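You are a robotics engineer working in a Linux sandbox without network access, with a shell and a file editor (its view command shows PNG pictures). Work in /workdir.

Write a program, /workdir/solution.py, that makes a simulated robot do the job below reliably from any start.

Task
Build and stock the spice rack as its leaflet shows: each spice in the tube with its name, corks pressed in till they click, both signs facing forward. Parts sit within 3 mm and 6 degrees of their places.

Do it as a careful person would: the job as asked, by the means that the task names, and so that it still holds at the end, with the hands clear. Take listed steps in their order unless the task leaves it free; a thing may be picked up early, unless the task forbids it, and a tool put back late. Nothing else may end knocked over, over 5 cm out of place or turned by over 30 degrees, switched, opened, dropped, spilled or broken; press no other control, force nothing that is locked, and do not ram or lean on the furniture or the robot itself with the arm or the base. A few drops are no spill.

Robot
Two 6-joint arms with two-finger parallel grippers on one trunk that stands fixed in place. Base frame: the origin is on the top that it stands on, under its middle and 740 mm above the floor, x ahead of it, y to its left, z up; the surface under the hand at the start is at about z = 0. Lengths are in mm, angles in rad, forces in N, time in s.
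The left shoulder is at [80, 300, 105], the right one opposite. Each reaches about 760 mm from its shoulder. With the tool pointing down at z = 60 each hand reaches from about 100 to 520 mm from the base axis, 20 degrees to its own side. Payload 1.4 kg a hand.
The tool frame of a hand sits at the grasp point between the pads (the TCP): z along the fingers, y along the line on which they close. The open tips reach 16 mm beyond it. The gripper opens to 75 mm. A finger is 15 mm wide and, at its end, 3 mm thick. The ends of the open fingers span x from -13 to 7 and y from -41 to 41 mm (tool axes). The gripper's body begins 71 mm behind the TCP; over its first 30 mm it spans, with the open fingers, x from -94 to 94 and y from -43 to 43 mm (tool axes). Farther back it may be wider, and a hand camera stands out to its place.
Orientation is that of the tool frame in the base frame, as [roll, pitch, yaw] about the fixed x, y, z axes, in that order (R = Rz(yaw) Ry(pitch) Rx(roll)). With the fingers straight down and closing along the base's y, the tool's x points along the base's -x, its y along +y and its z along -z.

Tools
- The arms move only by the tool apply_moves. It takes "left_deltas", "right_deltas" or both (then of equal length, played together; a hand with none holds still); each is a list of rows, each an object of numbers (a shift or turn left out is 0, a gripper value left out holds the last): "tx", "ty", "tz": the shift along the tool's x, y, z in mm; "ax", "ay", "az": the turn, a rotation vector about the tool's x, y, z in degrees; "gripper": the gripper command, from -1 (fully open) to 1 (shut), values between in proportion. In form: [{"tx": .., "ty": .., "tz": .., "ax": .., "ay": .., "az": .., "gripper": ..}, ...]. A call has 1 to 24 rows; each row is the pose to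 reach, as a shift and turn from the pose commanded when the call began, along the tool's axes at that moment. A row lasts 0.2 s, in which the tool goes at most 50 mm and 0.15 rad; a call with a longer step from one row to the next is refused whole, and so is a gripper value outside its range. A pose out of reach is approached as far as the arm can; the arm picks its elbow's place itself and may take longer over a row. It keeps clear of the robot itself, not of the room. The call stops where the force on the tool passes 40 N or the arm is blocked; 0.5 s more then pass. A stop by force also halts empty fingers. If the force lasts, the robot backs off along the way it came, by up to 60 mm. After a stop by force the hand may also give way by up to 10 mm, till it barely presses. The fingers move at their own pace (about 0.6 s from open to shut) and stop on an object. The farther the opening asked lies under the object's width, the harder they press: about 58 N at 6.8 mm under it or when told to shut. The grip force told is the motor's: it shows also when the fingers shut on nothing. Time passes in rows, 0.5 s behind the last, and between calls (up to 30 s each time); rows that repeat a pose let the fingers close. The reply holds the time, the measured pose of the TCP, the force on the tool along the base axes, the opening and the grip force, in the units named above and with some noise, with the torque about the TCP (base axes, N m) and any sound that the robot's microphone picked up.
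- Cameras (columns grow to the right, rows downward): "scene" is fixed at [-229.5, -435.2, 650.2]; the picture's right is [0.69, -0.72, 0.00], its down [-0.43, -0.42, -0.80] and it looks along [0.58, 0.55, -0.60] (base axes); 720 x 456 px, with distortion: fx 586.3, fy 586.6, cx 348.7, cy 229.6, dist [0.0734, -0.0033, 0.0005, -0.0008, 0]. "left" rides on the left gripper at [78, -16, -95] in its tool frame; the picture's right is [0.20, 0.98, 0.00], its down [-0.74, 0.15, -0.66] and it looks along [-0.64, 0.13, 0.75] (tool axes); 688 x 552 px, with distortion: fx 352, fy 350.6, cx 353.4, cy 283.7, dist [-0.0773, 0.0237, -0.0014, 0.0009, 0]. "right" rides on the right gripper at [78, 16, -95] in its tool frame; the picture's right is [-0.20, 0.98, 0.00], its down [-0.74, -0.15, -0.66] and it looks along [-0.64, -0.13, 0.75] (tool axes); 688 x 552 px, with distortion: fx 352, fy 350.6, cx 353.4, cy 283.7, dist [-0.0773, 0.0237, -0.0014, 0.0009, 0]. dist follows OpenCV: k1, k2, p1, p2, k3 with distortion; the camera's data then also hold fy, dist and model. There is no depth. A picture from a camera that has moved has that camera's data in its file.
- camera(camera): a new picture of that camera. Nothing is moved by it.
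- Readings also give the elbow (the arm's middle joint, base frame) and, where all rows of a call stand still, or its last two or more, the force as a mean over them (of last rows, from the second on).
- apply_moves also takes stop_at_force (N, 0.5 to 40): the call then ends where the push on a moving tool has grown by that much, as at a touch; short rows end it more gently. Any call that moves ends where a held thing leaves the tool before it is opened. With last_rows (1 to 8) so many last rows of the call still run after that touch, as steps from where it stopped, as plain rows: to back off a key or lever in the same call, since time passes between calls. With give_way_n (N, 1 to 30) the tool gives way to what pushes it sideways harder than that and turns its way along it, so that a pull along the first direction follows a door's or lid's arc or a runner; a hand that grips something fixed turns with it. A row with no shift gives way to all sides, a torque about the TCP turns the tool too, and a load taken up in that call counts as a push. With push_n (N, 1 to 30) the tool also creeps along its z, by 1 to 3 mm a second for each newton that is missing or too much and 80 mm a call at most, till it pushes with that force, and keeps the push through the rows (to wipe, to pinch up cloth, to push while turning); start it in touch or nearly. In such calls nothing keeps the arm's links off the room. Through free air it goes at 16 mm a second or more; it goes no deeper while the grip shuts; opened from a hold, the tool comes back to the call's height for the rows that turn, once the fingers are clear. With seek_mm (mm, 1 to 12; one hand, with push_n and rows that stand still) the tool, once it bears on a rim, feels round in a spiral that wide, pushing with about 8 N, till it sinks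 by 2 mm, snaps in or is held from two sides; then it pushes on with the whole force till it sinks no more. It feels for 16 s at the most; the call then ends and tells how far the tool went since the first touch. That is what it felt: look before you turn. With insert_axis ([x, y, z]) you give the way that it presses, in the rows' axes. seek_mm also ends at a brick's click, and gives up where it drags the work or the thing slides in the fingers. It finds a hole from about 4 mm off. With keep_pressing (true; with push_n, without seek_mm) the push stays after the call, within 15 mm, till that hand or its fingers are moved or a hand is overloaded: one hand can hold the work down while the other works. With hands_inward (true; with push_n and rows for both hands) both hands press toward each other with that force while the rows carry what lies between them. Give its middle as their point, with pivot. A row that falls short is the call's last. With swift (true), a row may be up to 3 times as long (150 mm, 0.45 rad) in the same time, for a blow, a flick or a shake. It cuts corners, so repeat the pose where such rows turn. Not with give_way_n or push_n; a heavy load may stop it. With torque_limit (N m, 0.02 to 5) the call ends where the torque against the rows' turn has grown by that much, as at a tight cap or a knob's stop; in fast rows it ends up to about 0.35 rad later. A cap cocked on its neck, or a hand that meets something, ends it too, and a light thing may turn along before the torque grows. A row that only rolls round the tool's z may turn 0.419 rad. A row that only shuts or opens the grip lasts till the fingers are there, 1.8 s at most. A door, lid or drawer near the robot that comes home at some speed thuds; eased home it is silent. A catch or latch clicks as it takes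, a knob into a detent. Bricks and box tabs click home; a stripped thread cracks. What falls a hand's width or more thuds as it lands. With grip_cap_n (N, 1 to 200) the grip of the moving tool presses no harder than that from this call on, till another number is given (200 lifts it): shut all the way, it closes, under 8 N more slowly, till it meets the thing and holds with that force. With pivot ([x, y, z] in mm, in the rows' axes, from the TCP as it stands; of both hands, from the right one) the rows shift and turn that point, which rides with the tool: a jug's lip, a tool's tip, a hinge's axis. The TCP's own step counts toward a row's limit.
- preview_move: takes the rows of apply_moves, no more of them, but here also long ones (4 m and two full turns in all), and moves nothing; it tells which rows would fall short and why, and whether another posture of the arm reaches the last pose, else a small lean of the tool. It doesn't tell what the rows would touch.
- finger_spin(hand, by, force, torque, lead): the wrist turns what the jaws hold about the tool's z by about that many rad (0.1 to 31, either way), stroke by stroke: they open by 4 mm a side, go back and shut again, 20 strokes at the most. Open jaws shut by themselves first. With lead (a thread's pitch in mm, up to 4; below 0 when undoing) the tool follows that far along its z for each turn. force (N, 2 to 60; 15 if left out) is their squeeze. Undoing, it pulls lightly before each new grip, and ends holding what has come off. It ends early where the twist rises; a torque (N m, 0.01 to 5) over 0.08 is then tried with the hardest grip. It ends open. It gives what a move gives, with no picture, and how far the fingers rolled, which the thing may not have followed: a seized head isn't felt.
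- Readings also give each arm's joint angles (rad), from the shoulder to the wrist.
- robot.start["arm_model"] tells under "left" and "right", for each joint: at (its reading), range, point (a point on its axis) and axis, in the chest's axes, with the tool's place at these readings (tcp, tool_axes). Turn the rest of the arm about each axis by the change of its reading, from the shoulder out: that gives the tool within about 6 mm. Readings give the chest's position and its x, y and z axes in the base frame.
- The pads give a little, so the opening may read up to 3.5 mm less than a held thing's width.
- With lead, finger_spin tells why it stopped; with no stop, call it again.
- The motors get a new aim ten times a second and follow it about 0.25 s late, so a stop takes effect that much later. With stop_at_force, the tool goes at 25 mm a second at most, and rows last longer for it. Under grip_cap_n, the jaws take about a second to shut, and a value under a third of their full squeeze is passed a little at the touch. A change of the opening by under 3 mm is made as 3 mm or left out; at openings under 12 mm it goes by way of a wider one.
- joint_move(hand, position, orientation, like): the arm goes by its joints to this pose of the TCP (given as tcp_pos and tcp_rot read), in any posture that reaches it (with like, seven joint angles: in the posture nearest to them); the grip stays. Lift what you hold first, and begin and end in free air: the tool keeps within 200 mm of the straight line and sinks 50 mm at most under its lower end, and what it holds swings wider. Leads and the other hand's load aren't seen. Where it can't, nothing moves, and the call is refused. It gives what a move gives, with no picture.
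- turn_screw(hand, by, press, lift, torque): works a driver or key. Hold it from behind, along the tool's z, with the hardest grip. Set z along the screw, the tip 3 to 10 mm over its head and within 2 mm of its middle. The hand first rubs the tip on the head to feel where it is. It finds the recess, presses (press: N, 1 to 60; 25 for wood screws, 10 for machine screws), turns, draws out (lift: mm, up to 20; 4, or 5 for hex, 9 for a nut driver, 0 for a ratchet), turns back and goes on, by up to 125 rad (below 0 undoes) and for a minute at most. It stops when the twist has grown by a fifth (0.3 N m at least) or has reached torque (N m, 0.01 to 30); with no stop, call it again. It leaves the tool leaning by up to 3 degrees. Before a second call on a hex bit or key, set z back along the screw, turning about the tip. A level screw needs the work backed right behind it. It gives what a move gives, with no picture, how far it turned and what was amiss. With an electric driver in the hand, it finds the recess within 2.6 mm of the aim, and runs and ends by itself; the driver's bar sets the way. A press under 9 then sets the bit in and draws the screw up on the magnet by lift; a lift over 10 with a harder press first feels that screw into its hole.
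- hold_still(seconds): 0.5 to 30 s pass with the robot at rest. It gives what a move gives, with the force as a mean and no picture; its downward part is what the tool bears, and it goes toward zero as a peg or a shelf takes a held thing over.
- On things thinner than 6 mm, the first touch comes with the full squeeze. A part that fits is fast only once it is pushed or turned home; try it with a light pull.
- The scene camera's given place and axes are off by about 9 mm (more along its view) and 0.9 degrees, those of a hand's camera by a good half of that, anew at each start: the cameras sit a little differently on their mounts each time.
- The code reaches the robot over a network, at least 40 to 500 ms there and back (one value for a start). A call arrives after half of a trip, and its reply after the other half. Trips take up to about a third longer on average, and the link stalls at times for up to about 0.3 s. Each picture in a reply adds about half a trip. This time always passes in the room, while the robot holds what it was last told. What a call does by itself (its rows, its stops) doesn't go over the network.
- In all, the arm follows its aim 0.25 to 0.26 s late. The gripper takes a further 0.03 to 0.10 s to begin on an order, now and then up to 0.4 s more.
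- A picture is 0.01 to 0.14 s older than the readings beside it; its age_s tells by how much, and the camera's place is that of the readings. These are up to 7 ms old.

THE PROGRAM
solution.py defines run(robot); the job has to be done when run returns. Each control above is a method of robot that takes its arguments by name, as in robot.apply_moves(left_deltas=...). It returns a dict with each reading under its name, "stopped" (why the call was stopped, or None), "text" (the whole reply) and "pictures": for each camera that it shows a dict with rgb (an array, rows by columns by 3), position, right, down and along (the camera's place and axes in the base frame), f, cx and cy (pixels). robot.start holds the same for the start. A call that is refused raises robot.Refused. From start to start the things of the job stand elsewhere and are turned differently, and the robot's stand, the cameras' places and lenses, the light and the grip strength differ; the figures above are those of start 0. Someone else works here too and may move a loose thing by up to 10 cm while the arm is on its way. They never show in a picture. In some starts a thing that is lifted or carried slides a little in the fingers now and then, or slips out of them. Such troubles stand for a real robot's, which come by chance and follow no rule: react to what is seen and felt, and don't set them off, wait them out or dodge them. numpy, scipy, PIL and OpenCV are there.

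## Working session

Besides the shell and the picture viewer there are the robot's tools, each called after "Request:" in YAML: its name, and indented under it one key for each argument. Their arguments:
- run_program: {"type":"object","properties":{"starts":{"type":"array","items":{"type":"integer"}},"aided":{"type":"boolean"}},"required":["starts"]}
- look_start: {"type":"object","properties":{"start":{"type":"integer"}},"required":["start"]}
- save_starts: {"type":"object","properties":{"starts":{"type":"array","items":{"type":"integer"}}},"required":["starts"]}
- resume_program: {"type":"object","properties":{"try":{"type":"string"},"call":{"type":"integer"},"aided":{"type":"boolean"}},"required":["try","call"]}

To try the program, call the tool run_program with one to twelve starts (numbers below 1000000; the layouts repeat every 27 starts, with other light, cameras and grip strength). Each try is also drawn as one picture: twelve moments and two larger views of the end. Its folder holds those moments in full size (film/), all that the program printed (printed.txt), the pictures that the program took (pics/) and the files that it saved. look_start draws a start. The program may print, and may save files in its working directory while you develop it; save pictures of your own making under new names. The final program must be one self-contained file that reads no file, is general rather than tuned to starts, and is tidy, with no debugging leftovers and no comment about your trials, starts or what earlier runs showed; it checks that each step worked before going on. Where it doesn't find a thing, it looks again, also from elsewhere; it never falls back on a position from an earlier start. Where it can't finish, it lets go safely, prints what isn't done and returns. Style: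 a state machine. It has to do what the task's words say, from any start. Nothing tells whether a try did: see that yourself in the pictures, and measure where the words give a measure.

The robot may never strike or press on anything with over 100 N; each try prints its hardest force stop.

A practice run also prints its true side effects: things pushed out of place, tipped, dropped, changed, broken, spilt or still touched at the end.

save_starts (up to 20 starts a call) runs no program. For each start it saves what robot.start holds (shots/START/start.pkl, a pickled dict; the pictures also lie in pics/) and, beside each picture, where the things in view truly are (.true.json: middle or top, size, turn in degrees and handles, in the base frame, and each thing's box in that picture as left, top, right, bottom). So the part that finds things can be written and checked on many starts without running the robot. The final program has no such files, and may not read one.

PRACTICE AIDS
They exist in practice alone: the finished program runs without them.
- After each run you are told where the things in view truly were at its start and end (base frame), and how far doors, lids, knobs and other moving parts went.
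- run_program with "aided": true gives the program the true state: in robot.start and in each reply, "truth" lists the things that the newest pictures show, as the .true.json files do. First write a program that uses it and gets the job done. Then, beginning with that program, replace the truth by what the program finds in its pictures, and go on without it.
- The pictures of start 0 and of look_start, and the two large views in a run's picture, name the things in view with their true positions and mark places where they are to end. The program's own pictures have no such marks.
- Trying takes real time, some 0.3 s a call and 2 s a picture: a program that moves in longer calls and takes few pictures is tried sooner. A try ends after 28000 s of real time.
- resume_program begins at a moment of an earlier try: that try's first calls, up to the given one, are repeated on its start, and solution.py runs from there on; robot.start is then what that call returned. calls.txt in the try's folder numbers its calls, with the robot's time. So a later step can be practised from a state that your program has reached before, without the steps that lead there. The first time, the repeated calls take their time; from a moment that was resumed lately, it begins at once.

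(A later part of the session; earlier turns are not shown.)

```bash
cd /workdir && cat lib/75_bench.py; cat tools/sp2.py
```

```text
# ---------------------------------------------------------------------------------------------
# The bench and what is on it
# ---------------------------------------------------------------------------------------------

TABLE_LOW, TABLE_HIGH = (-20, -480), (680, 800)
TABLE_POINTS = grid(*(np.arange(a + 15, b, 25) for a, b in zip(TABLE_LOW, TABLE_HIGH)), [15])
LABEL = grid(np.arange(-18, 19, 6), [-46.5], [6, 8, 14, 16])
HALF_TURN = pose(rot_z(math.pi))
SIGN_SPREAD = np.array([1, 0.4, 0.7, 0.5 * DEG, 0.4 * DEG, 0.4 * DEG])
SIGN_LEANS = np.linspace(-4.5, 4.5, 11) * DEG
RACK_SPREADS = ((2.5, 2.5, 1.5, 0.3, 0.3, 0.4), (7, 7, 2, 0.3, 0.3, 2))


def assembly(placed):
    """One shape out of several, each given with its place."""
    solids = [Solid(s.centre + at, s.half, s.round) for shape, at in placed for s in shape.solids]
    return Shape(solids, [shape.edges + np.r_[at, 0, 0, 0] for shape, at in placed])


def level_spreads(shape, T, reaches):
    """The spreads for a thing that rests on the level, within about each of the reaches of a pose."""
    turning = 0 if shape.round and stands_upright(T) else 1 / shape.radius / DEG
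    return [(reach, reach, min(reach, 2.5), 0.5, 0.5, reach * turning) for reach in reaches]


def farthest_shift(shape, A, B):
    return norm(apply(A, shape.cloud) - apply(B, shape.cloud)).max()


@dataclass
class Verdict:
    miss: float
    on_base: np.ndarray


class Bench:
    """What is known about the things on the table. The pose of a thing that hasn't been found is None.

    An arm sees the rack a little differently from each posture. The poses of the rack's parts follow the
    latest look, while rack is the level pose of the base that every look starts from.
    """

    def __init__(self):
        self.parts = kit()
        self.base, self.rail = self.step(1) + self.step(3)
        self.stands = stands()
        self.scenery = list(fixtures())
        self.clutter = []
        self.rack = None
        self.unseen = np.ones(len(TABLE_POINTS))
        self.empty_places = []

    def step(self, number):
        return [part for part in self.parts if part.step == number]

    def things(self, *but):
        return [thing for thing in (*self.parts, *self.stands, *self.scenery) if thing.T is not None and thing not in but]

    def obstacles(self, *but):
        """The things, and what is better kept clear of as well: clutter, a lost part's last pose, the tall sign's sway."""
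        parts = [part for part in self.parts if part not in but]
        ghosts = [Thing(part.name, part.shape, part.last_pose) for part in parts if part.T is None and part.last_pose is not None]
        halos = [Thing(part.name, HEADER_HALO, part.T) for part in parts if part.T is not None and part.shape is HEADER]
        return self.things(*but) + self.clutter + ghosts + halos

    def seat(self, part):
        return self.base.T @ part.seat

    def is_seated(self, part):
        return norm((part.T - self.seat(part))[:3, 3]) < 3

    def ends(self, part):
        """Where a part is, and where it has to go."""
        return np.array([part.middle(), apply(self.rack @ part.seat, part.shape.middle)])

    def centre(self):
        """The middle of the work."""
        return np.mean([300 * X] + [part.middle() for part in self.parts if part.T is not None], 0)

    def over_seat(self, part, point):
        return bool(part.host and part.host.fitted) and point is not None and norm((point - self.seat(part)[:3, 3])[:2]) < 20

    def frame(self):
        """The wooden parts of the rack, as far as it is built."""
        return [part for part in self.parts if part is self.base or part.fitted and part.step <= 3]

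    def outline(self, holder, landmarks=()):
        """The shape by which the rack or a stand is known."""
        if holder is self.base:
            return assembly([(part.shape, part.seat[:3, 3]) for part in (*self.frame(), *landmarks)])
        flat = [(part.shape, at) for step, places in holder.places.items() for part, at in zip(self.step(step), places)
                if not (part.fitted or part.shape.round)]
        return assembly([(holder.shape, ORIGIN), *flat])

    def contents(self, holder):
        """The parts that are in the rack or in a stand."""
        if holder is self.base:
            return [part for part in self.parts[1:] if part.fitted]
        return [part for part in self.parts if part.T is not None and holder.holds(part.T)]

    def move(self, holder, T):
        """Takes it that the rack or a stand is at a pose, with all that is in it."""
        for part in self.contents(holder):
            part.T = T @ (part.seat if part.fitted else inv(holder.T) @ part.T)
        holder.T = T

    def fix_rack(self):
        """Lets later looks start from where the rack was seen last."""
        T = self.base.T
        self.rack = pose(rot_z(math.atan2(T[1, 0], T[0, 0])), T[:3, 3] * [1, 1, 0])
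        self.move(self.base, self.rack)

    # Finding things anywhere

    def learn(self, pictures):
        """Calibrates the arms from pictures of the whole table, and finds what stands on it."""
        bundle = Bundle(pictures)
        bundle.solve((30, 20, 10, 6, 3, 2, 1, 0.7))
        bundle.mark_table()
        bundle.solve((3, 1.5, 0.7))
        overview = Overview(pictures, TABLE_LOW, TABLE_HIGH)
        self.find_holders(overview, 0.3)
        self.find(self.rail, overview, 0.3)
        flat = [thing for thing in (self.base, self.rail, *self.stands) if thing.T is not None]
        bundle.solve((3, 3, 2, 2, 1.5, 1, 1, 0.7, 0.7, 0.7), flat)
        overview = Overview(pictures, TABLE_LOW, TABLE_HIGH)
        self.find_holders(overview)
        for step in (7.5, 2, 7, 5):
            self.find(self.step(step)[0], overview)
        self.scenery += find_leaflets(bundle.points[bundle.sure()], self.things())
        for step in (3, 4, 6):
            self.find(self.step(step)[0], overview)
        self.map_clutter(overview)
        self.note_seen(pictures)

    def look_for(self, part, pictures, radius, keen):
        """Looks for a part within a radius of where it was. A keen look asks less of a likeness."""
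        overview = Overview(pictures, TABLE_LOW, TABLE_HIGH)
        self.note_seen(pictures)
        self.find_holders(overview, 0.3 if keen else 0.4)
        if part.last_place is not None and part is not self.base:
            low, high = (part.last_place[:2] + side * (radius + 60 + part.shape.radius) for side in (-1, 1))
            overview = Overview(pictures, np.maximum(low, TABLE_LOW), np.minimum(high, TABLE_HIGH))
        if part is not self.base:
            self.find(part, overview, 0.35 if keen else 0.45)

    def note_seen(self, pictures):
        for picture in pictures:
            self.unseen *= 1 - 0.5 * view_worth(picture, TABLE_POINTS, self.obstacles())
        for thing in self.things():
            self.unseen[thing.shape.distance(apply(inv(thing.T), TABLE_POINTS)) < 10] = 0

    def find_holders(self, overview, least=0.4):
        """Finds the rack and the stands. One that has been seen before can't have gone far."""
        for holder in (self.base, *self.stands):
            shape, others = self.outline(holder), self.things(holder, *self.contents(holder))
            needed = least
            if holder.T is not None:
                there = examine(overview.pictures, shape, holder.T, others)
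                if there.support > 0.5:
                    self.move(holder, there.T)
                if there.support > 0.65 or not there.in_view:
                    continue
                needed = max(least, there.support + 0.1)
            found = overview.matches(from_above(shape, STANDING), 2 if holder is self.base else 1, 3, others)
            seen = [(score, examine(overview.pictures, shape, T, others, rise=1.5)) for score, T in found
                    if holder.T is None or norm(T[:3, 3] - holder.T[:3, 3]) < 200]
            seen = [(score * sighting.support, sighting.T) for score, sighting in seen if sighting.support > needed]
            if seen:
                T = max(seen, key=lambda pair: pair[0])[1]
                self.move(holder, self.turned_right(T, overview.pictures) if holder is self.base else T)
        if self.base.T is not None:
            self.fix_rack()

    def turned_right(self, T, pictures):
        """Of the two like poses of the base, the one that has the labels in front. The middle label is blue."""
        if self.base.fitted or self.base.handled:
            return max(T, T @ HALF_TURN, key=lambda T: T[:3, 0] @ self.rack[:3, 0])
        near = min(T, T @ HALF_TURN, key=lambda T: apply(T, LABEL)[:, 0].mean())
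        blue = [tint_at(pictures, BASE, near, self.things(self.base), LABEL + x * X)[1] for x in (0, SOCKET_X[0])]
        return near if blue[0] - blue[1] > 0.35 else near @ HALF_TURN

    def find(self, part, overview, least=0.45):
        """Looks for a part, and for the lost ones of its step: in the stands, in its seat, then on the table."""
        lost = [other for other in self.step(part.step) if other.T is None]
        kinds, others = list(dict.fromkeys(other.kind for other in lost)), self.things()

        def likely(kind, places, *reaches):
            seen = (examine(overview.pictures, kind.shape, T, others, *reaches) for T in places)
            seen = (replace(s, support=s.support + max(other.expects(s) for other in lost)) for s in seen)
            return [s for s in seen if s.support > least and self.misses_at(s.T) < 2
                    and min(norm(s.tint - other.tint) for other in lost) < kind.tint_play]

        places = [stand.T @ pose(None, at) for stand in self.stands if stand.T is not None
                  for at in stand.places.get(part.step, ())]
        places = [T for T in places if all(norm((T - other.T)[:3, 3]) > 10 for other in others)]
        seen = [s for kind in kinds for s in likely(kind, places, 1.5)]
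        if part in lost and (part.put_in or self.over_seat(part, part.last_place)) and not part.kind.drop:
            seen += [s for s in likely(part.kind, [self.seat(part)], 1.5, 4) if s.support > (0.55 if part.put_in else 0.63)]
        for kind in kinds if len(distinct(seen)) < len(lost) or part.kind is TUBE_KIND else ():
            for rest in kind.rests if part.handled or least < 0.4 else kind.rests[:1]:
                turns = 999 if kind.shape.round and stands_upright(rest) else 2 if kind.reversible or kind.turns == 2 else 1
                seen += likely(kind, [T @ rest for _, T in overview.matches(from_above(kind.shape, rest), turns, 12, others)])
        self.assign(lost, distinct(seen)[:len(lost)])

    def miss(self, part):
        """Notes that a part isn't where it was taken to be."""
        self.empty_places.append(part.T[:3, 3])
        part.lose()

    def misses_at(self, T):
        return sum(norm(T[:3, 3] - place) < 15 for place in self.empty_places)

    def assign(self, parts, sightings):
        """Gives each sighting to the part whose tint it has."""
        choices = itertools.permutations(parts, len(sightings))
        best = min(choices, key=lambda chosen: sum(norm(part.tint - seen.tint) ** 2 for part, seen in zip(chosen, sightings)))
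        for part, seen in zip(best, sightings):
            part.T = seen.T

    def map_clutter(self, overview):
        heights = np.maximum(overview.heights(), 18 * overview.coloured())
        for thing in self.things():
            level = heights if thing.name == "leaflet" else np.minimum(heights, thing.middle()[2])
            margin = 45 if thing.name == "arm foot" else 20
            heights[thing.shape.distance(apply(inv(thing.T), np.dstack([overview.xy, level]))) < margin] = 0
        patches, _ = ndimage.label(heights)
        heights[np.bincount(patches.ravel())[patches] < 45] = 0
        self.clutter = [Thing("clutter", Clutter(overview.low, heights), np.eye(4))]

    # Looking closely

    def spot(self, picture, part, T, reaches):
        """The pose of a part that should be within about the reaches of T, or None if it isn't."""
        for holder in (self.base, *self.stands) if part.kind.cant else ():
            if holder.holds(T):
                return self.spot_sign(picture, part, holder, apply(inv(holder.T), T[:3, 3]))
        found, fit = locate_widely(picture, part.shape, T, level_spreads(part.shape, T, reaches), self.things(part),
                                   pose(None, apply(T, part.shape.middle)))
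        if fit.count < 25:
            return T
        return found if fit.support > part.kind.likeness and abs(found[2, 3] - T[2, 3]) < 10 else None

    def spot_sign(self, picture, sign, holder, foot):
        """A sign shows too little of itself from the side, so it is found by the block that it stands in."""
        if not self.locate_holder(picture, holder, apply(holder.T, foot), RACK_SPREADS[:1]):
            return None
        upright = holder.T @ pose(None, foot)
        found, fit = self.locate_sign(picture, sign, upright)
        return found if fit.count >= 25 and fit.support > 0.45 else upright

    def locate_sign(self, picture, sign, T):
        """Fits a sign that stands in a slot at that pose, but for its lean."""
        others = self.things(sign)
        fits = (locate([picture], sign.shape, T @ pose(rot_x(lean)), SIGN_SPREAD, others, (3,)) for lean in SIGN_LEANS)
        return max(fits, key=lambda found: found[1].support * min(found[1].count, 50))

    def locate_holder(self, picture, holder, near, spreads, others=(), landmarks=()):
        """Fits the rack or a stand, most closely around a point. Returns False if the picture shows that it is gone.

        The farther a fit lies from where the thing was, the better it has to be.
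        """
        own = self.frame() if holder is self.base else [holder, *(part for part in self.contents(holder) if not part.shape.round)]
        others = [*self.things(*own, *landmarks), *others]
        T, fit = locate_widely(picture, self.outline(holder, landmarks), holder.T, spreads, others, pose(None, near))
        shift = norm((apply(T @ inv(holder.T), near) - near)[:2])
        there = fit.support > np.interp(shift, (3, 7), (0.4 if holder is self.base else 0.58, 0.6))
        if there:
            self.move(holder, T)
        return there or fit.count < 60

    def locate_rack(self, picture, near, others=()):
        """Fits the rack. Once it is stocked, its corks serve as landmarks where little of its frame is in view."""
        self.move(self.base, self.rack)
        corks = self.step(6)
        shown = visible_edges(picture, self.outline(self.base), self.rack, [*self.things(*self.frame()), *others])
        landmarks = corks if len(shown) < 100 and all(cork.fitted for cork in corks) else ()
        return self.locate_holder(picture, self.base, near, RACK_SPREADS, others, landmarks)

    def tube_sway(self, picture, tube, others):
        """How far the mouth of a tube in the rack is off its place."""
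        spread = np.array([0.5, 0.5, 0.2, 0.8 * DEG, 0.8 * DEG, 0])
        T, fit = locate([picture], TUBE, tube.T, spread, [*self.things(tube), *others], (4, 2))
        return (apply(T, TUBE.height * Z) - apply(tube.T, TUBE.height * Z)) * [1, 1, 0] * (fit.support > 0.3)

    def judge(self, parts, pictures):
        """For each fitted part that the pictures show: how far it is off its seat at best, and its pose on the base."""
        verdicts = {}
        for picture in pictures:
            self.locate_rack(picture, np.mean([part.middle() for part in parts], 0))
            for part in parts:
                loose = bool(part.kind.drop)
                spread = (3, 3, 1.5, 3, 3, 0) if loose else (1, 1, 2.5, 2.5, 1.5, 0)
                T, fit = (self.locate_sign(picture, part, part.T) if part.kind.cant
                          else locate_widely(picture, part.shape, part.T, [spread], self.things(part), part.T))
                miss = 0.0 if loose else norm(apply(T, part.shape.middle - part.kind.slouch * Y) - part.middle())
                there = fit.support > (0.25 if loose else 0.52 if part.kind.cant else 0.47)
                if fit.count >= (15 if loose else 35):
                    verdict = Verdict(miss if there else math.inf, inv(self.base.T) @ T)
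                    verdicts[part] = min(verdict, verdicts.get(part, verdict), key=lambda verdict: verdict.miss)
        return verdicts

    def site(self, part, T, things, rise=None):
        """The site of a part at a pose. The fingers may come close to the tube that it goes into."""
        if self.over_seat(part, T[:3, 3]) and part.host.shape is TUBE:
            things = [thing for thing in things if thing is not part.host]
        return Site(part, T, things, rise)

    def seat_site(self, part, things):
        """Where a part has to go."""
        kind = part.kind
        return self.site(part, shifted(self.seat(part), kind.drop * Z), things, kind.entry - kind.drop + HOVER)
import pickle,glob,sys,re,os
import numpy as np
N={'cinnamon':('long cinnamon bark',-52),'vanilla':('vanilla pod bundle',0),'lemongrass':('lemongrass stalk',52)}
ALL={k:[] for k in N}
for run in sorted(sum((glob.glob(f'runs/{a}_start*') for a in sys.argv[1:]),[])):
    st=None;P={k:[] for k in N};pressed={}
    for l in open(run+'/trace.txt'):
        w=l.split()
        if l[0].isupper() and len(w)>4 and w[1][0]=='#': st=(w[0],w[4])
        if w[:1]==['pic'] and st and st[1] in N and st[0] in('AIM','CHECK'): P[st[1]].append((st[0],int(w[1])))
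    o=run[5:]
    for k,v in P.items():
        rows=[]
        aims=[p for s,p in v if s=='AIM'];ch=[p for s,p in v if s=='CHECK']
        if len(aims)<3 or not ch: continue
        for pic in (aims[-2],aims[-1],ch[0]):
            d=pickle.load(open(f'{run}/pd/{pic:03d}.pkl','rb'));tr=d['truth'] or []
            b=[t for t in tr if t['name']=='rack base'];s=[t for t in tr if t['name']==N[k][0]]
            if not b or not s: rows.append([np.nan]*4);continue
            y=np.radians(b[0]['yaw']);seat=np.array(b[0]['centre'][:2])+N[k][1]*np.array([np.cos(y),np.sin(y)])
            a=seat-[60,300];a/=np.hypot(*a);e=np.array(s[0]['centre'][:2])-seat
            rows.append([e@a,e@[-a[1],a[0]],s[0]['centre'][2],s[0]['tilt']])
        ALL[k].append(rows)
        o+=' | %s '%k[0]+' '.join('%.0f,%.0f/%.0f'%(r[0],r[1],r[3]) for r in rows)
    if os.environ.get('V'): print(o)
np.set_printoptions(precision=1,suppress=True)
for k,v in ALL.items():
    v=np.array(v);print(k,len(v),'mean',np.nanmean(v,0).tolist() and np.nanmean(v,0).ravel(),'\n   sd',np.nanstd(v,0).ravel(),'drop',np.nanmean(v[:,2]-v[:,1],0)[:2],np.nanstd(v[:,2]-v[:,1],0)[:2],'>3:',np.mean(np.hypot(v[:,2,0],v[:,2,1])>3).round(2))
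```

```bash
cd /workdir && cat lib/40_vision.py; cat src/wrap.py; cat tools/dev.py
```

```text
# ---------------------------------------------------------------------------------------------
# Pictures and edge fitting
# ---------------------------------------------------------------------------------------------

ORIENTATIONS = 8


def told_pose(data):
    u, _, v = np.linalg.svd(np.c_[data["right"], data["down"], data["along"]])
    return pose(u @ v, data["position"])


def sample(image, uv):
    uv = np.asarray(uv, np.float32)
    flat = uv.reshape(-1, 2)
    padded = np.resize(np.r_[flat, np.zeros((1, 2), np.float32)], (len(flat) // 512 + 1, 512, 2))
    out = cv2.remap(image, padded, None, cv2.INTER_LINEAR, borderMode=cv2.BORDER_REPLICATE)
    return out.reshape((-1,) + image.shape[2:])[:len(flat)].reshape(uv.shape[:-1] + image.shape[2:])


def edge_maps(image, contrast):
    """For each orientation, how clear an edge runs through each pixel, from 0 to 1."""
    gx, gy = (cv2.Sobel(image, -1, *d, scale=1 / 8) for d in ((1, 0), (0, 1)))
    xx, xy, yy = (cv2.transform(a * b, np.ones((1, 3))) for a, b in ((gx, gx), (gx, gy), (gy, gy)))
    level = contrast * (cv2.transform(image, np.full((1, 3), 1 / 3)) + 30)
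    angles = np.arange(ORIENTATIONS) * math.pi / ORIENTATIONS
    across = [np.sqrt(np.abs(float(s * s) * xx - float(2 * s * c) * xy + float(c * c) * yy))
              for s, c in zip(np.sin(angles), np.cos(angles))]
    e = np.stack([np.maximum(across[k] - 1.5 * across[k - ORIENTATIONS // 2], 0) / level for k in range(ORIENTATIONS)]) ** 2
    return e / (1 + e)


class Picture:
    """A picture from a hand camera, with the joint angles and the opening that it was taken at."""

    def __init__(self, data, calibration, gap):
        self.rgb = np.ascontiguousarray(data["rgb"], np.uint8)
        self.focal = np.array([data["f"], data.get("fy", data["f"])], float)
        self.centre = np.array([data["cx"], data["cy"]], float)
        self.dist = np.array(data.get("dist", np.zeros(5)), float)
        self.calibration = calibration
        self.hand = calibration.hand
        self.gap = gap
        self.q = inverse(self.hand, told_pose(data) @ inv(calibration.told_mount))
        self.T = calibration.camera(self.q)
        self.clear = None

    @functools.lru_cache(7)
    def smooth(self):
        return cv2.GaussianBlur(self.rgb.astype(np.float32), (0, 0), 0.8)

    def pixels(self, c):
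        """The pixels of points given in the camera's frame."""
        n = np.clip(c[..., :2] / np.maximum(c[..., 2:], 1.0), -3, 3)
        x, y = n[..., 0], n[..., 1]
        k1, k2, p1, p2, k3 = self.dist
        r2 = x * x + y * y
        gain = 1 + r2 * (k1 + r2 * (k2 + r2 * k3))
        bent = np.stack([x * gain + 2 * p1 * x * y + p2 * (r2 + 2 * x * x),
                         y * gain + 2 * p2 * x * y + p1 * (r2 + 2 * y * y)], -1)
        return np.where(c[..., 2:] > 1.0, bent * self.focal + self.centre, -1e3)

    def project(self, points):
        return self.pixels((points - self.T[:3, 3]) @ self.T[:3, :3])

    def rays(self, uv):
        K = np.array([[self.focal[0], 0, self.centre[0]], [0, self.focal[1], self.centre[1]], [0, 0, 1]])
        return cv2.undistortPoints(np.asarray(uv, float)[:, None], K, self.dist)[:, 0]

    def index(self, uv):
        h, w = self.rgb.shape[:2]
        return np.clip(uv[..., 1] + 0.5, 0, h - 1).astype(int), np.clip(uv[..., 0] + 0.5, 0, w - 1).astype(int)

    def clear_mask(self):
        """Where the picture isn't covered by the hand that took it."""
        if self.clear is None:
            covered = np.zeros(self.rgb.shape[:2], np.uint8)
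            for piece in fingers(self.gap) + list(PALM_PIECES):
                uv = self.pixels(apply(inv(self.calibration.mount), piece))
                cv2.fillConvexPoly(covered, cv2.convexHull(np.rint(uv[uv[:, 0] != -1e3]).astype(np.int32)), 1)
            covered[[0, -1]] = covered[:, [0, -1]] = 1
            self.clear = cv2.dilate(covered, np.ones((9, 9), np.uint8)) == 0
        return self.clear

    def shows(self, uv):
        return self.clear_mask()[self.index(uv)]

    def before_hand(self, points, uv):
        """Which of the points, with their pixels, lie between the camera and the hand."""
        inside = ((uv > 5) & (uv < np.array(self.rgb.shape[1::-1]) - 6)).all(-1)
        return inside & (apply(self.calibration.mount @ inv(self.T), points)[..., 0] > 8)

    @functools.lru_cache(14)
    def edge_strength(self, slack):
        """For each orientation, how clear an edge runs within so many pixels, from 0 to 255."""
        disc = cv2.getStructuringElement(cv2.MORPH_ELLIPSE, (2 * slack + 1, 2 * slack + 1))
        return np.stack([cv2.GaussianBlur(cv2.dilate((255 * e).astype(np.uint8), disc), (0, 0), 0.3 + slack / 2)
                         for e in edge_maps(self.smooth(), 0.03)])

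    def edge_score(self, c, along, slack):
        """How clear the edges are at samples that are given in the camera's frame."""
        uv = self.pixels(c)
        d = along[..., :2] * c[..., 2:] - c[..., :2] * along[..., 2:]
        k = np.rint(np.arctan2(d[..., 1], d[..., 0]) * ORIENTATIONS / math.pi).astype(int) % ORIENTATIONS
        return self.edge_strength(slack)[(k, *self.index(uv))] / 255.0, uv

    def nearest_edges(self, uv, normal, reach):
        """For each pixel: the offset along its normal of the best edge near it, and that edge's weight."""
        d = np.arange(-reach - 1.5, reach + 1.6, 0.5)
        sideways = np.array([-1.5, 0, 1.5])[:, None, None, None] * (normal[:, ::-1] * [1, -1])[:, None]
        profile = sample(self.smooth(), uv[:, None] + d[:, None] * normal[:, None] + sideways).mean(0)
        slope = norm(profile[:, 4:] - profile[:, :-4]) / (0.04 * (profile[:, 2:-2].mean(2) + 30))
        left, mid, right = slope[:, :-2], slope[:, 1:-1], slope[:, 2:]
        d = d[3:-3]
        merit = np.where((mid >= left) & (mid > right), mid / (mid + 4), 0) * np.exp(-(d / reach) ** 2)
        best = np.arange(len(uv)), merit.argmax(1)
        bend = np.minimum(left[best] - 2 * mid[best] + right[best], -1e-6)
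        offset = d[best[1]] + np.clip(0.25 * (left[best] - right[best]) / bend, -0.25, 0.25)
        return offset, np.where(merit[best] > 0, mid[best] ** 2 / (mid[best] ** 2 + 1), 0)


@dataclass
class Fit:
    x: np.ndarray
    support: float
    count: int
    information: np.ndarray


def edge_terms(picture, edges, to_camera, x, reach):
    """The misses of edge samples in pixels, their weights and their slopes with respect to x."""
    T = to_camera(x)
    uv = picture.pixels(apply(T, edges[:, :3]))
    tangent = unit(picture.pixels(apply(T, edges[:, :3] + 0.1 * edges[:, 3:6])) - uv)
    normal = tangent[:, ::-1] * [1, -1]
    slopes = [((picture.pixels(apply(to_camera(x + 1e-4 * e), edges[:, :3])) - uv) * normal).sum(1) / 1e-4
              for e in np.eye(len(x))]
    return *picture.nearest_edges(uv, normal, reach), np.array(slopes).T


def fit_edges(views, x, reaches=(4, 3, 2, 2), mean=0.0):
    """Fits x, in units of its prior's spread, to views given as (picture, edges, x -> pose in the camera)."""
    views = [view for view in views if len(view[1])]
    if not views:
        return Fit(x, 0.0, 0, np.eye(len(x)))
    for reach in reaches:
        miss, weight, J = map(np.concatenate, zip(*(edge_terms(*view, x, reach) for view in views)))
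        step = np.zeros(len(x))
        for _ in range(6):
            w = 0.5 * weight / (1 + ((miss - J @ step) / (0.35 * reach)) ** 2) ** 2
            H = (J.T * w) @ J + np.eye(len(x))
            step = np.linalg.solve(H, J.T @ (w * miss) - (x - mean))
        x = x + step
    return Fit(x, float(np.mean(weight * np.exp(-((miss - J @ step) / 1.2) ** 2))), len(miss), H)


def search_edges(views, size, slacks, tries=600):
    """A random search for the x of fit_edges, which narrows round by round."""
    rng = np.random.default_rng(size)
    views = [view for view in views if len(view[1])]
    mean, cov, best = np.zeros(size), 1.5 * np.eye(size), np.zeros(size)
    for slack in slacks:
        xs = np.vstack([best, rng.multivariate_normal(mean, cov, tries)])
        score = -0.3 * (xs ** 2).sum(1)
        for picture, edges, to_camera in views:
            few = edges[::len(edges) // 120 + 1]
            Ts = np.array([to_camera(x) for x in xs])
            R = Ts[:, :3, :3].transpose(0, 2, 1)
            score += picture.edge_score(few[:, :3] @ R + Ts[:, None, :3, 3], few[:, 3:6] @ R, slack)[0].sum(1)
        elite = xs[np.argsort(-score)[:tries // 25]]
        best, mean, cov = elite[0], elite.mean(0), 1.5 * np.cov(elite.T) + 0.03 * cov
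    return best


def in_sight(picture, points, others):
    """Which points the picture shows, with neither the hand nor one of the other things in the way."""
    eye, uv = picture.T[:3, 3], picture.project(points)
    seen = picture.shows(uv) | picture.before_hand(points, uv)
    for other in others:
        if seen.any():
            into = inv(other.T)
            seen &= ~other.shape.hides(apply(into, eye), apply(into, points))
    return seen


def visible_edges(picture, shape, T, others):
    edges = shape.outline(apply(inv(T), picture.T[:3, 3]))
    return edges[in_sight(picture, apply(T, edges[:, :3]), others)]


def locate(pictures, shape, T, spread, others, slacks=(), frame=None):
    """Refines a pose, whose six spreads apply in its own frame or in the given one. Returns it with its fit."""
    frame = T if frame is None else frame
    rest = inv(frame) @ T

    def at(x):
        return frame @ twist(x * spread) @ rest

    def views(x):
        return [(p, visible_edges(p, shape, at(x), others), lambda x, into=inv(p.T): into @ at(x)) for p in pictures]

    x = search_edges(views(np.zeros(6)), 6, slacks, 300) if slacks else np.zeros(6)
    fit = fit_edges(views(fit_edges(views(x), x, (5, 3)).x), x, (4, 3, 2, 2))
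    return at(fit.x), fit


def locate_widely(picture, shape, T, spreads, others, frame, slacks=(6, 3)):
    """Like locate, with ever wider spreads (in mm and degrees). A wider one has to fit clearly better to win."""
    best = None
    for spread in spreads:
        found = locate([picture], shape, T, np.multiply(spread, [1, 1, 1, DEG, DEG, DEG]), others, slacks, frame)
        if best is None or found[1].support * min(found[1].count / (best[1].count + 1), 1) > best[1].support + 0.1:
            best = found
        if best[1].support > 0.75:
            break
        slacks = (slacks[0] + 4, *slacks)
    return best



# ======================= dev wrapper =======================
import re, pickle, time, os, traceback, sys, resource
np.set_printoptions(precision=1,suppress=True,linewidth=200)
LOGF=open('trace.txt','w');TRUTH={};NC=[0];ST={'t':0,'n':0};t00=time.time()
def L(*a): print(*[np.round(x,2) if isinstance(x,(float,np.floating)) else x for x in a],file=LOGF,flush=True)
def err(T,G): return np.r_[T[:3,3]-G[:3,3],np.degrees(turn_vector(T[:3,:3]@G[:3,:3].T))]
class Rec:
    def __init__(s,r): s.r=r; s.start=r.start; s.Refused=r.Refused
    def __getattr__(s,n):
        def f(**k):
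            NC[0]+=1
            try: o=getattr(s.r,n)(**k)
            except s.Refused as e: L('   REFUSED',n,e);raise
            if 't' in o: ST['t']=o['t']
            if o.get('stopped'): L('   STOPPED',NC[0],o['stopped'])
            if o.get('heard'): L('   heard',NC[0],o['heard'],sys._getframe(3).f_locals.get('force',''))
            if 'short by' in o.get('text','') and (n!='preview_move' or 'no clear' in o['text']): L('   short',n,NC[0],re.search('.{0,60}short by.{0,60}',o['text'])[0])
            if n=='camera':
                ST['n']+=1;ST['truth']=o.get('truth')
                pickle.dump({k:v for k,v in o['pictures'][k['camera']].items() if k!='rgb'}|{'truth':o.get('truth')},open('pd/%03d.pkl'%NC[0],'wb'))
            return o
        return f
_locate=locate;_widely=locate_widely;QUIET=[False];SHOT=[0]
def locate(pictures,shape,T,spread,others,slacks=(),frame=None):
    R,f=_locate(pictures,shape,T,spread,others,slacks,frame);f.spread=spread
    if sys._getframe(1).f_code.co_name not in('locate_widely','<genexpr>'): mark(pictures,shape,R,f,others,sys._getframe(1))
    return R,f
def locate_widely(picture,shape,T,spreads,others,frame,slacks=(6,3)):
    R,f=_widely(picture,shape,T,spreads,others,frame,slacks);mark([picture],shape,R,f,others,sys._getframe(1));return R,f
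def mark(pictures,shape,R,f,others,fr):
    if QUIET[0]: return
    who=fr.f_code.co_name
    L('    %-12s sup %.2f n %3d'%(who+(':'+fr.f_locals['part'].name if who=='judge' else ''),f.support,f.count),f.x*f.spread*[1,1,1,57.3,57.3,57.3],'w%g'%f.spread[0])
    for p in pictures[-1:]:
        if not hasattr(p,'marks'): p.marks=[]
        p.marks.append(p.project(apply(R,visible_edges(p,shape,R,others)[:,:3])))
_picture=Arm.picture
def flush_marks(arm):
    p=arm.last_picture
    if p is not None and hasattr(p,'marks'):
        im=p.rgb[...,::-1].copy()
        for uv,c in zip(p.marks,itertools.cycle([(0,255,0),(255,0,255),(0,255,255),(255,255,0)])):
            for u,v in uv: cv2.circle(im,(int(u*16),int(v*16)),10,c,-1,cv2.LINE_AA,4)
        cv2.imwrite('mk/%03d.jpg'%p.call,im[::-1,::-1]);del p.marks
def picture(arm):
    flush_marks(arm);p=_picture(arm);p.call=NC[0]
    pickle.dump((arm.hand,arm.gap),open('pd/%03d.gap'%NC[0],'wb'))
    if not QUIET[0]: L('   pic',NC[0])
    return p
Arm.picture=picture
class Abort(BaseException): pass
LIMIT=[10,1100]
def wrap_state(name):
    f=getattr(Job,name)
    def g(self):
        if ST.get('tr',0)>LIMIT[0] or NC[0]>LIMIT[1] or os.path.exists('/workdir/STOP'): raise Abort('dev limit')
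        QUIET[0]=name in('survey','search','wake')
        if name not in('choose','insert','withdraw','press'): L(name.upper(),'#%d t%d r%d'%(NC[0],ST['t'],time.time()-t00),getattr(self.wanted if name=='search' else self.part,'name',''),
           *([self.part.T[:3,3]] if name=='reach' else [self.pecks] if name=='aim' else []))
        if name=='choose':
            pickle.dump(([(a.calibration.__dict__,a.q,a.aim,a.bias) for a in self.arms],[(t.T,getattr(t,'fitted',0),t.last_place) for t in self.bench.parts+self.bench.stands],[(t.shape.solids[0].centre,t.shape.solids[0].half,t.T) for t in self.bench.scenery[3:]]),open('pd/%03d.state'%NC[0],'wb'))
        try: return f(self)
        except (Trouble,self.arm.robot.Refused) as e: L('  TROUBLE',e);ST['tr']=ST.get('tr',0)+1;raise
        except Exception as e: L('  TROUBLE BUG',traceback.format_exc());raise Abort(traceback.format_exc()[-400:])
    setattr(Job,name,g)
for s in State:
    if s is not State.DONE: wrap_state(s.name.lower())
def after(cls,name,say):
    f=getattr(cls,name)
    def g(self,*a,**k):
        r=f(self,*a,**k);say(self,r,*a,**k);return r
    setattr(cls,name,g)
def rel(j): return err(j.hold.part_pose(),j.hold.T)
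after(Job,'sink',lambda j,r,h,*a:L('   sink',h,r,rel(j),np.array(j.hold.nudge)[:2]))
after(Bench,'tube_sway',lambda b,r,*a:L('   sway',r))
after(Bench,'locate_sign',lambda b,r,p,s,T:(L('   lean',sys._getframe(2).f_code.co_name[:3],round(-apply(inv(T)@r[0],85*Z)[1],1)),mark([p],s.shape,*r,b.things(s),sys._getframe(2))))
after(Job,'press',lambda j,r:L('   pressed',rel(j)))
after(Arm,'open_to',lambda a,r,g:sys._getframe(2).f_code.co_name=='balance' and L('   balanced',rel(sys._getframe(2).f_locals['self'])))
after(Arm,'shut',lambda a,r,s:L('   gap',a.gap))
after(Bench,'assign',lambda b,r,ps,ss:ps and L('   sightings',ps[0].name,' '.join('%d@%d,%d,%d(%d,%d)'%(100*s.support,*s.T[:3,3],*(100*s.tint)) for s in ss)))
after(Job,'plan',lambda j,r,p,*a,**k:L('   plan',p.name,'NONE' if not r else '|'.join('%s%d(%.1f,%.1f)'%(l.pick.arm.hand[0],math.degrees(math.acos(-l.place.tool()[2,2])),l.pick.cost,l.place.cost) for l in r),'cpu%d'%time.process_time()))
_follow=Arm.follow
def follow(arm,way,pace=.8):
    _follow(arm,way,pace)
    e=np.degrees(arm.q-arm.aim)
    if np.abs(e).max()>1.5: L('   follow lag',e)
Arm.follow=follow
NAMES={'rack base':'rack base','rack upright':'upright','top rail':'rail','red-labelled tube':'red tube','blue-labelled tube':'blue tube','green-labelled tube':'green tube','long cinnamon bark':'cinnamon','vanilla pod bundle':'vanilla','lemongrass stalk':'lemongrass','cork stopper':'cork','header sign':'header sign','price sign':'price sign'}
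def run(robot):
    for d in('pd','mk'): os.makedirs(d,exist_ok=True)
    robot=Rec(robot);job=Job(robot)
    if "HOOK" in globals():
        try: HOOK(job)
        except SystemExit: return
    try: job.run()
    except Abort as e: print('ABORT',e)
    for a in job.arms: flush_marks(a)
    L('END t%d r%d cpu%d mem%d calls%d'%(ST['t'],time.time()-t00,time.process_time(),resource.getrusage(0).ru_maxrss/1024,NC[0]))
import sys,pickle,glob,time,warnings,os
sys.path.insert(0,'/workdir/tools')
from lib_all import *
import lib_all
from PIL import Image
from mont import mont
np.set_printoptions(precision=2,suppress=True,linewidth=170)
def load(run): return pickle.load(open(f'/workdir/runs/{run}/log.pkl','rb'))
def tcp(r,h): return pose(Rotation.from_euler('xyz',r[h+'_tcp_rot']).as_matrix(), r[h+'_tcp_pos'])
def shots(run):
    out=[];last=None
    for tag,r in load(run):
        if 'left_tcp_pos' in r: last=r
        for c,p in r['pictures'].items(): out.append((c,p,last,r))
    return out
def truth(run):
    d={}
    for tag,r in load(run):
        for t in r.get('truth',[]) or []: d[(t['name'],tuple(t['centre']))]=t
    return list(d.values())
RUNS=sorted((r.split('/')[-1] for r in glob.glob('/workdir/runs/006_*')),key=lambda r:int(r.split('start')[1]))
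def calibrated(run,verbose=False):
    S=shots(run);cal={}
    f=f'/workdir/runs/{run}/cal.pkl'
    if os.path.exists(f) and not verbose:
        cal,b,Ts=pickle.load(open(f,'rb'))
        b.pictures=[Picture(s[1],cal[s[0]],s[2][s[0]+'_finger_gap']) for s in S[9:] if s[0]!='scene']
        for p,T in zip(b.pictures,Ts): p.T=T
        return cal,b
    for h in SIDE:
        M=[untwist(inv(tcp(s[2],h))@told_pose(s[1])) for s in S if s[0]==h];cal[h]=Calibration(h,twist(np.mean(M,0)))
        t=time.time();sup=fit_mount(cal[h],[Picture(s[1],cal[h],s[2][h+'_finger_gap']) for s in S[3:9] if s[0]==h])
        if verbose>1: print(run,h,'%.2f %.1fs'%(sup,time.time()-t),untwist(inv(cal[h].told_mount)@cal[h].mount)*[1,1,1,57.3,57.3,57.3])
    P=[Picture(s[1],cal[s[0]],s[2][s[0]+'_finger_gap']) for s in S[9:] if s[0]!='scene']
    t=time.time();b=Bundle(P);t1=time.time();b.solve((30,20,10,6,3,2,1,.7));b.mark_table();b.solve((3,1.5,.7))
    from types import SimpleNamespace as NS
    flats=[]
    for name,shape in (('rack base',BASE),('top rail',RAIL)):
        T=true_pose([t for t in things(run) if t['name']==name][0]);sp=np.array([5,5,3,.5*DEG,.5*DEG,1*DEG])
        V=[view_of(p,shape,T,sp) for p in P];V=[v for v in V if len(v[1])>100];x=search_edges(V,6,(8,4,4),200)*sp
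        flats.append(NS(shape=shape,T=slid(T,x[[0,1,5]])))
    b.solve((3,3,2,2,1.5,1,1,.7,.7,.7),flats)
    if verbose:
        pts=b.points[b.sure()];tb=pts[(abs(pts[:,2])<7)&(pts[:,1]>330)]
        print('  %.1f+%.1fs'%(t1-t,time.time()-t1),len(b.points),len(pts),'inl %.2f'%(b.miss<1).mean(),'min/pic',np.sort(np.bincount(b.seen_in,b.miss<1))[:3],'nudge %.2f'%b.x[30:].std(),'table',len(tb),np.percentile(tb[:,2],[25,50,75]) if len(tb) else 0)
        for k in (0,1): print('    ',(b.x[15*k:15*k+15]*ARM_SPREAD*([57.3]*6+[1]*6+[57.3]*3)).round(1))
    b.pictures=None;pickle.dump((cal,b,[p.T for p in P]),open(f,'wb'));b.pictures=P
    return cal,b
LAY=pickle.load(open('/workdir/view/layouts.pkl','rb'))
def things(run):
    d={}
    for t in LAY[int(run.split('start')[1])%27]+truth(run):
        if 'size' in t: d[(t['name'],tuple(t['centre']))]=t
    return list(d.values())
def virtual(p,c,size,n=400):
    z=unit(c-p.T[:3,3]);x=unit(np.cross(z,Z));y=np.cross(z,x)
    g=np.linspace(-size,size,n);P=c+g[None,:,None]*x+g[:,None,None]*y
    uv=p.project(P).astype(np.float32);im=cv2.remap(p.rgb,uv[...,0],uv[...,1],cv2.INTER_CUBIC)
    def to(Q):
        d=Q-p.T[:3,3];d=d/(d@z)[...,None]*norm(c-p.T[:3,3]);return np.stack([d@x,d@y],-1)/size*(n-1)/2+(n-1)/2
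    return im,to
def true_pose(t):
    return pose(rot_z(t['yaw']*DEG),[t['centre'][0],t['centre'][1],t['foot_top_z'][0]])
def view_of(p,shape,T,spread):
    e=shape.outline(apply(inv(T),p.T[:3,3]));e=e[p.shows(p.project(apply(T,e[:,:3])))]
    C=inv(p.T)@T
    return p,e,lambda x:C@twist(x*spread)
def draw(im,uv,col=(0,255,0),k=1):
    for u,v in uv: cv2.circle(im,(int(round(((u+.5)*k-.5)*16)),int(round(((v+.5)*k-.5)*16))),12,col,-1,cv2.LINE_AA,4)
def ang(r,h='left'):
    q=np.array(r[h+'_joint angles']);sg=-SIDE[h];return np.array([sg*q[0],q[1],q[3],q[4],sg*(q[5]-math.pi/2),sg*q[6]])
def rectify(p,F,ext,res):
    xs=np.arange(ext[0],ext[1],res);ys=np.arange(ext[3],ext[2],-res);P=apply(F,np.stack([*np.meshgrid(xs,ys),np.zeros((len(ys),len(xs)))],-1))
    uv=p.project(P).astype(np.float32);im=cv2.remap(p.rgb,uv[...,0],uv[...,1],cv2.INTER_CUBIC).astype(np.float32);im[~p.shows(uv)]=np.nan;return im
def ruled(im,ext,res,step=10):
    im=np.nan_to_num(im).astype(np.uint8).copy()
    for x in np.arange(np.ceil(ext[0]/step)*step,ext[1],step):
        u=int(round((x-ext[0])/res));cv2.putText(im,'%d'%x,(u-8,12),0,0.35,(0,0,255))
        for y in np.arange(np.ceil(ext[2]/step)*step,ext[3],step):
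            v=int(round((ext[3]-y)/res));cv2.circle(im,(u,v),1,(0,255,255),-1)
            if x<ext[0]+step: cv2.putText(im,'%d'%y,(2,v+3),0,0.35,(0,0,255))
    return Image.fromarray(im)
warnings.simplefilter('ignore')
from types import SimpleNamespace as NS
NAMES={'rack base':'rack base','rack upright':'upright','top rail':'rail','red-labelled tube':'red tube','blue-labelled tube':'blue tube','green-labelled tube':'green tube','long cinnamon bark':'cinnamon','vanilla pod bundle':'vanilla','lemongrass stalk':'lemongrass','cork stopper':'cork','header sign':'header sign','price sign':'price sign'}
def is_named(p,t): return t['name'] in NAMES and (p.name.startswith('cork') if t['name']=='cork stopper' else p.name.endswith(NAMES[t['name']]) and not p.name.startswith('cork'))
def world_from_truth(th):
    parts=kit()
    for t in th:
        for p in parts:
            if p.T is None and is_named(p,t): p.T=true_pose(t);break
    P={p.name:p for p in parts};st=[]
    st.append(Thing('card stand',CARD_STAND,P['header sign'].T@pose(None,(0,-69,-5))))
    for n,y in (('vanilla',0),('cinnamon',-90)):
        if P[n].T is not None: st.append(Thing('filling stand',FILLING_STAND,P[n].T@pose(None,(-30,y,-5))));break
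    return parts[0],parts[1:],st
class FakeRobot:
    def __init__(self,s): self.start=pickle.load(open(f'/workdir/shots/{s}/start.pkl','rb'))
def leaflets_for(s):
    run=f'006_start{s}'
    if run in RUNS:
        cal,b=calibrated(run);base,parts,st=world_from_truth(things(run));return find_leaflets(b.points[b.sure()],[t for t in [base]+parts+st if t.T is not None])
    base=[t for t in LAY[s] if t['name']=='rack base'][0]
    R=np.c_[-Y,[.866,0,-.5],[.5,0,.866]]
    return [Thing('leaflet',Shape([box(1400,12,0,330,0,5)],[]),pose(R,[max(base['centre'][0]+95,480),100,0]))]
def layout(s):
    rb=FakeRobot(s);arms=[Arm(rb,h) for h in SIDE];base,parts,st=world_from_truth(things(f'006_start{s}') if f'006_start{s}' in RUNS else LAY[s])
    if base.T[1,0]>0: base.T=base.T@pose(rot_z(math.pi))
    return arms,base,parts,list(fixtures())+st+leaflets_for(s)+[base]
def unpack(o):
    return {**o,'pictures':{c:{**p,'rgb':cv2.imdecode(p['rgb'],1)} for c,p in o.get('pictures',{}).items()}}
SURV={int(r.split('start')[1])%27:r.split('/')[-1] for r in glob.glob('/workdir/runs/006_*')+glob.glob('/workdir/runs/011_*')+glob.glob('/workdir/runs/012_*')}
def raw_survey(s):
    """arms with mounts, survey pictures (uncalibrated), truth"""
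    run=SURV[s];arms={h:Arm(FakeRobot(s),h) for h in SIDE};tr=list(LAY[s])
    if run[:3]=='006':
        S=[(x[0],x[1],x[2]) for x in shots(run)[3:] if x[0]!='scene'];tr+=truth(run)
    else:
        S=[];last=None
        for n,k,o in load(run)[1]:
            if 'left_tcp_pos' in o: last=o
            if n=='camera': S.append((k['camera'],unpack(o)['pictures'][k['camera']],last));tr+=o.get('truth',[])
    for h,a in arms.items():
        F=[x for x in S if x[0]==h][:3]
        a.calibration=Calibration(h,twist(np.mean([untwist(inv(tcp(x[2],h))@told_pose(x[1])) for x in F],0)))
        a.sup=fit_mount(a.calibration,[Picture(x[1],a.calibration,x[2][h+'_finger_gap']) for x in F])
    P=[Picture(x[1],arms[x[0]].calibration,x[2][x[0]+'_finger_gap']) for x in S[6:]]
    return list(arms.values()),P,list({(t['name'],tuple(t['centre'])):t for t in tr if 'size' in t}.values())
def slim(P):
    for p in P: p.clear=None
def fat(P):
    for p in P: p.__dict__.pop('smooth',None)
def surveyed(s):
    arms,P,B,tr,pts=pickle.load(open(f'/workdir/view/sv{s}.pkl','rb'));fat(P)
    N=Bench()
    for a,b in zip(N.parts+N.stands,B): a.T=b
    N.scenery+=find_leaflets(pts,N.things())
    return arms,P,N,tr
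def off(p,tr,T=None):
    T=p.T if T is None else T
    c=[true_pose(t) for t in tr if is_named(p,t)]
    if T is None or not c: return np.full(3,np.nan)
    return min((T[:3,3]-x[:3,3] for x in c),key=norm)
def layout2(s):
    arms,P,B,tr=surveyed(s);f=f'/workdir/view/cl{s}.pkl'
    for a in arms: a.barred=[];a.shunned=[];a.calibration=Calibration(a.hand,np.eye(4))
    base,parts,st=world_from_truth(tr)
    for p,q in zip(B.parts,[base]+parts):
        if p.step in (4,6): p.T=q.T
    if not os.path.exists(f):
        B.map_clutter(Overview(P,TABLE_LOW,TABLE_HIGH));pickle.dump(B.clutter,open(f,'wb'))
    B.clutter=pickle.load(open(f,'rb'))
    return arms,P,B,tr
def why(arm,T,way,gap,things):
    qs=[arm.calibration.angles(P) for P in (T,shifted(T,way))]
    if any(q is None for q in qs): return 'reach'
    r=np.min([np.minimum(q-JOINT_LOW,JOINT_HIGH-q) for q in qs],0)/DEG
    if r.min()<1.5: return 'j%d:%d'%(r.argmin()+1,r.min())
    if min(q[2] for q in qs)<.48: return 'stretch'
    Ps=[Posture(arm,q,gap) for q in np.linspace(*qs,4)]
    if min(p.berth for p in Ps)<-4: return 'berth'
    c=min((min(p.clearance([t]) for p in Ps),t.name[:6]) for t in things);return '%s:%.0f'%c[::-1]
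def diag(arm,part,site):
    for g in part.kind.grips:
        for T in site.poses:
            G=T@g.tool;w=why(arm,G,site.rise*Z,g.width,site.things)
            if w[0]!='j' and w!='reach': print(' ',g.tool[:3,3].round(),g.tool[:3,2].round(1),g.tool[:3,1].round(),'%.1f'%g.cost,w,[(e.round()[[0,2]].tolist(),why(arm,G,G[:3,:3]@e,g.width+12,site.things)) for e in g.exits])
def run_state(run,n=None):
    fs=sorted(glob.glob(f'/workdir/runs/{run}/pd/*.state'),key=lambda f:int(f.split('/')[-1][:-6]))
    f=fs[0] if n is None else [f for f in fs if int(f.split('/')[-1][:-6])<=n][-1]
    A,T,S=pickle.load(open(f,'rb'));arms=[Arm(FakeRobot(0),h) for h in SIDE];B=Bench()
    for a,(c,q,aim,bias) in zip(arms,A): a.calibration.__dict__.update(c);a.q,a.aim,a.bias=q,aim,bias
    for t,(x,f,l) in zip(B.parts+B.stands,T): t.T,t.fitted,t.last_place=x,f,l
    B.scenery+=[Thing('leaflet',Shape([Solid(c,h,False)]),x) for c,h,x in S]
    return arms,B
def run_pic(run,n,arms):
    d=pickle.load(open(f'/workdir/runs/{run}/pd/%03d.pkl'%n,'rb'));h,gap=pickle.load(open(f'/workdir/runs/{run}/pd/%03d.gap'%n,'rb'))
    ns=sorted(int(f.split('/')[-1][:-4]) for f in glob.glob(f'/workdir/runs/{run}/pd/*.pkl'))
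    fs=sorted((f for f in glob.glob(f'/workdir/runs/{run}/pics/*.png') if '/000_' not in f),key=lambda f:int(f.split('/')[-1].split('_')[0]))
    d['rgb']=np.array(Image.open(fs[ns.index(n)]).convert('RGB'));assert h in fs[ns.index(n)].split('/')[-1]
    p=Picture(d,[a for a in arms if a.hand==h][0].calibration,gap);p.truth=d['truth'] or [];return p
def trace(run):
    """[(state, part name, call of picture)]"""
    out=[];st=None
    for l in open(f'/workdir/runs/{run}/trace.txt'):
        w=l.split()
        if l[0].isupper() and len(w)>3 and w[1][0]=='#': st=(w[0],' '.join(itertools.takewhile(lambda x:x.isalpha(),w[4:])))
        elif w[:1]==['pic']: out.append((*st,int(w[1])))
    return out
def run_survey(run):
    """arms with mounts and the uncalibrated survey pictures of a dev run"""
    D=f'/workdir/runs/{run}';ns=sorted(int(f.split('/')[-1][:-4]) for f in glob.glob(D+'/pd/*.pkl'))
    fs=sorted((f for f in glob.glob(D+'/pics/*.png') if '/000_' not in f),key=lambda f:int(f.split('/')[-1].split('_')[0]))
    arms={h:Arm(FakeRobot(0),h) for h in SIDE};S=[];tr=[]
    for n,f in list(zip(ns,fs)):
        d=pickle.load(open(D+'/pd/%03d.pkl'%n,'rb'));d['rgb']=np.array(Image.open(f).convert('RGB'));h='left' if 'left' in f.split('/')[-1] else 'right'
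        g=pickle.load(open(D+'/pd/%03d.gap'%n,'rb'))[1] if os.path.exists(D+'/pd/%03d.gap'%n) else None
        S.append((h,d,g));tr+=d['truth'] or []
        if sum(s[2] is not None for s in S)==24: break
    for h,a in arms.items():
        F=[s for s in S if s[0]==h and s[2] is None][-3:]
        T=polar_pose(h,25*SIDE[h],250,300,65)
        told=TOLD[h];a.calibration=Calibration(h,told)
        a.sup=fit_mount(a.calibration,[Picture(x[1],a.calibration,g) for x,g in zip(F,(75,37.5,7.5))])
    return list(arms.values()),[Picture(d,arms[h].calibration,g) for h,d,g in S if g is not None],list({(t['name'],tuple(t['centre'])):t for t in tr if 'size' in t}.values())
TOLD={a.hand:a.calibration.told_mount for a in run_state('013_start40')[0]}
```

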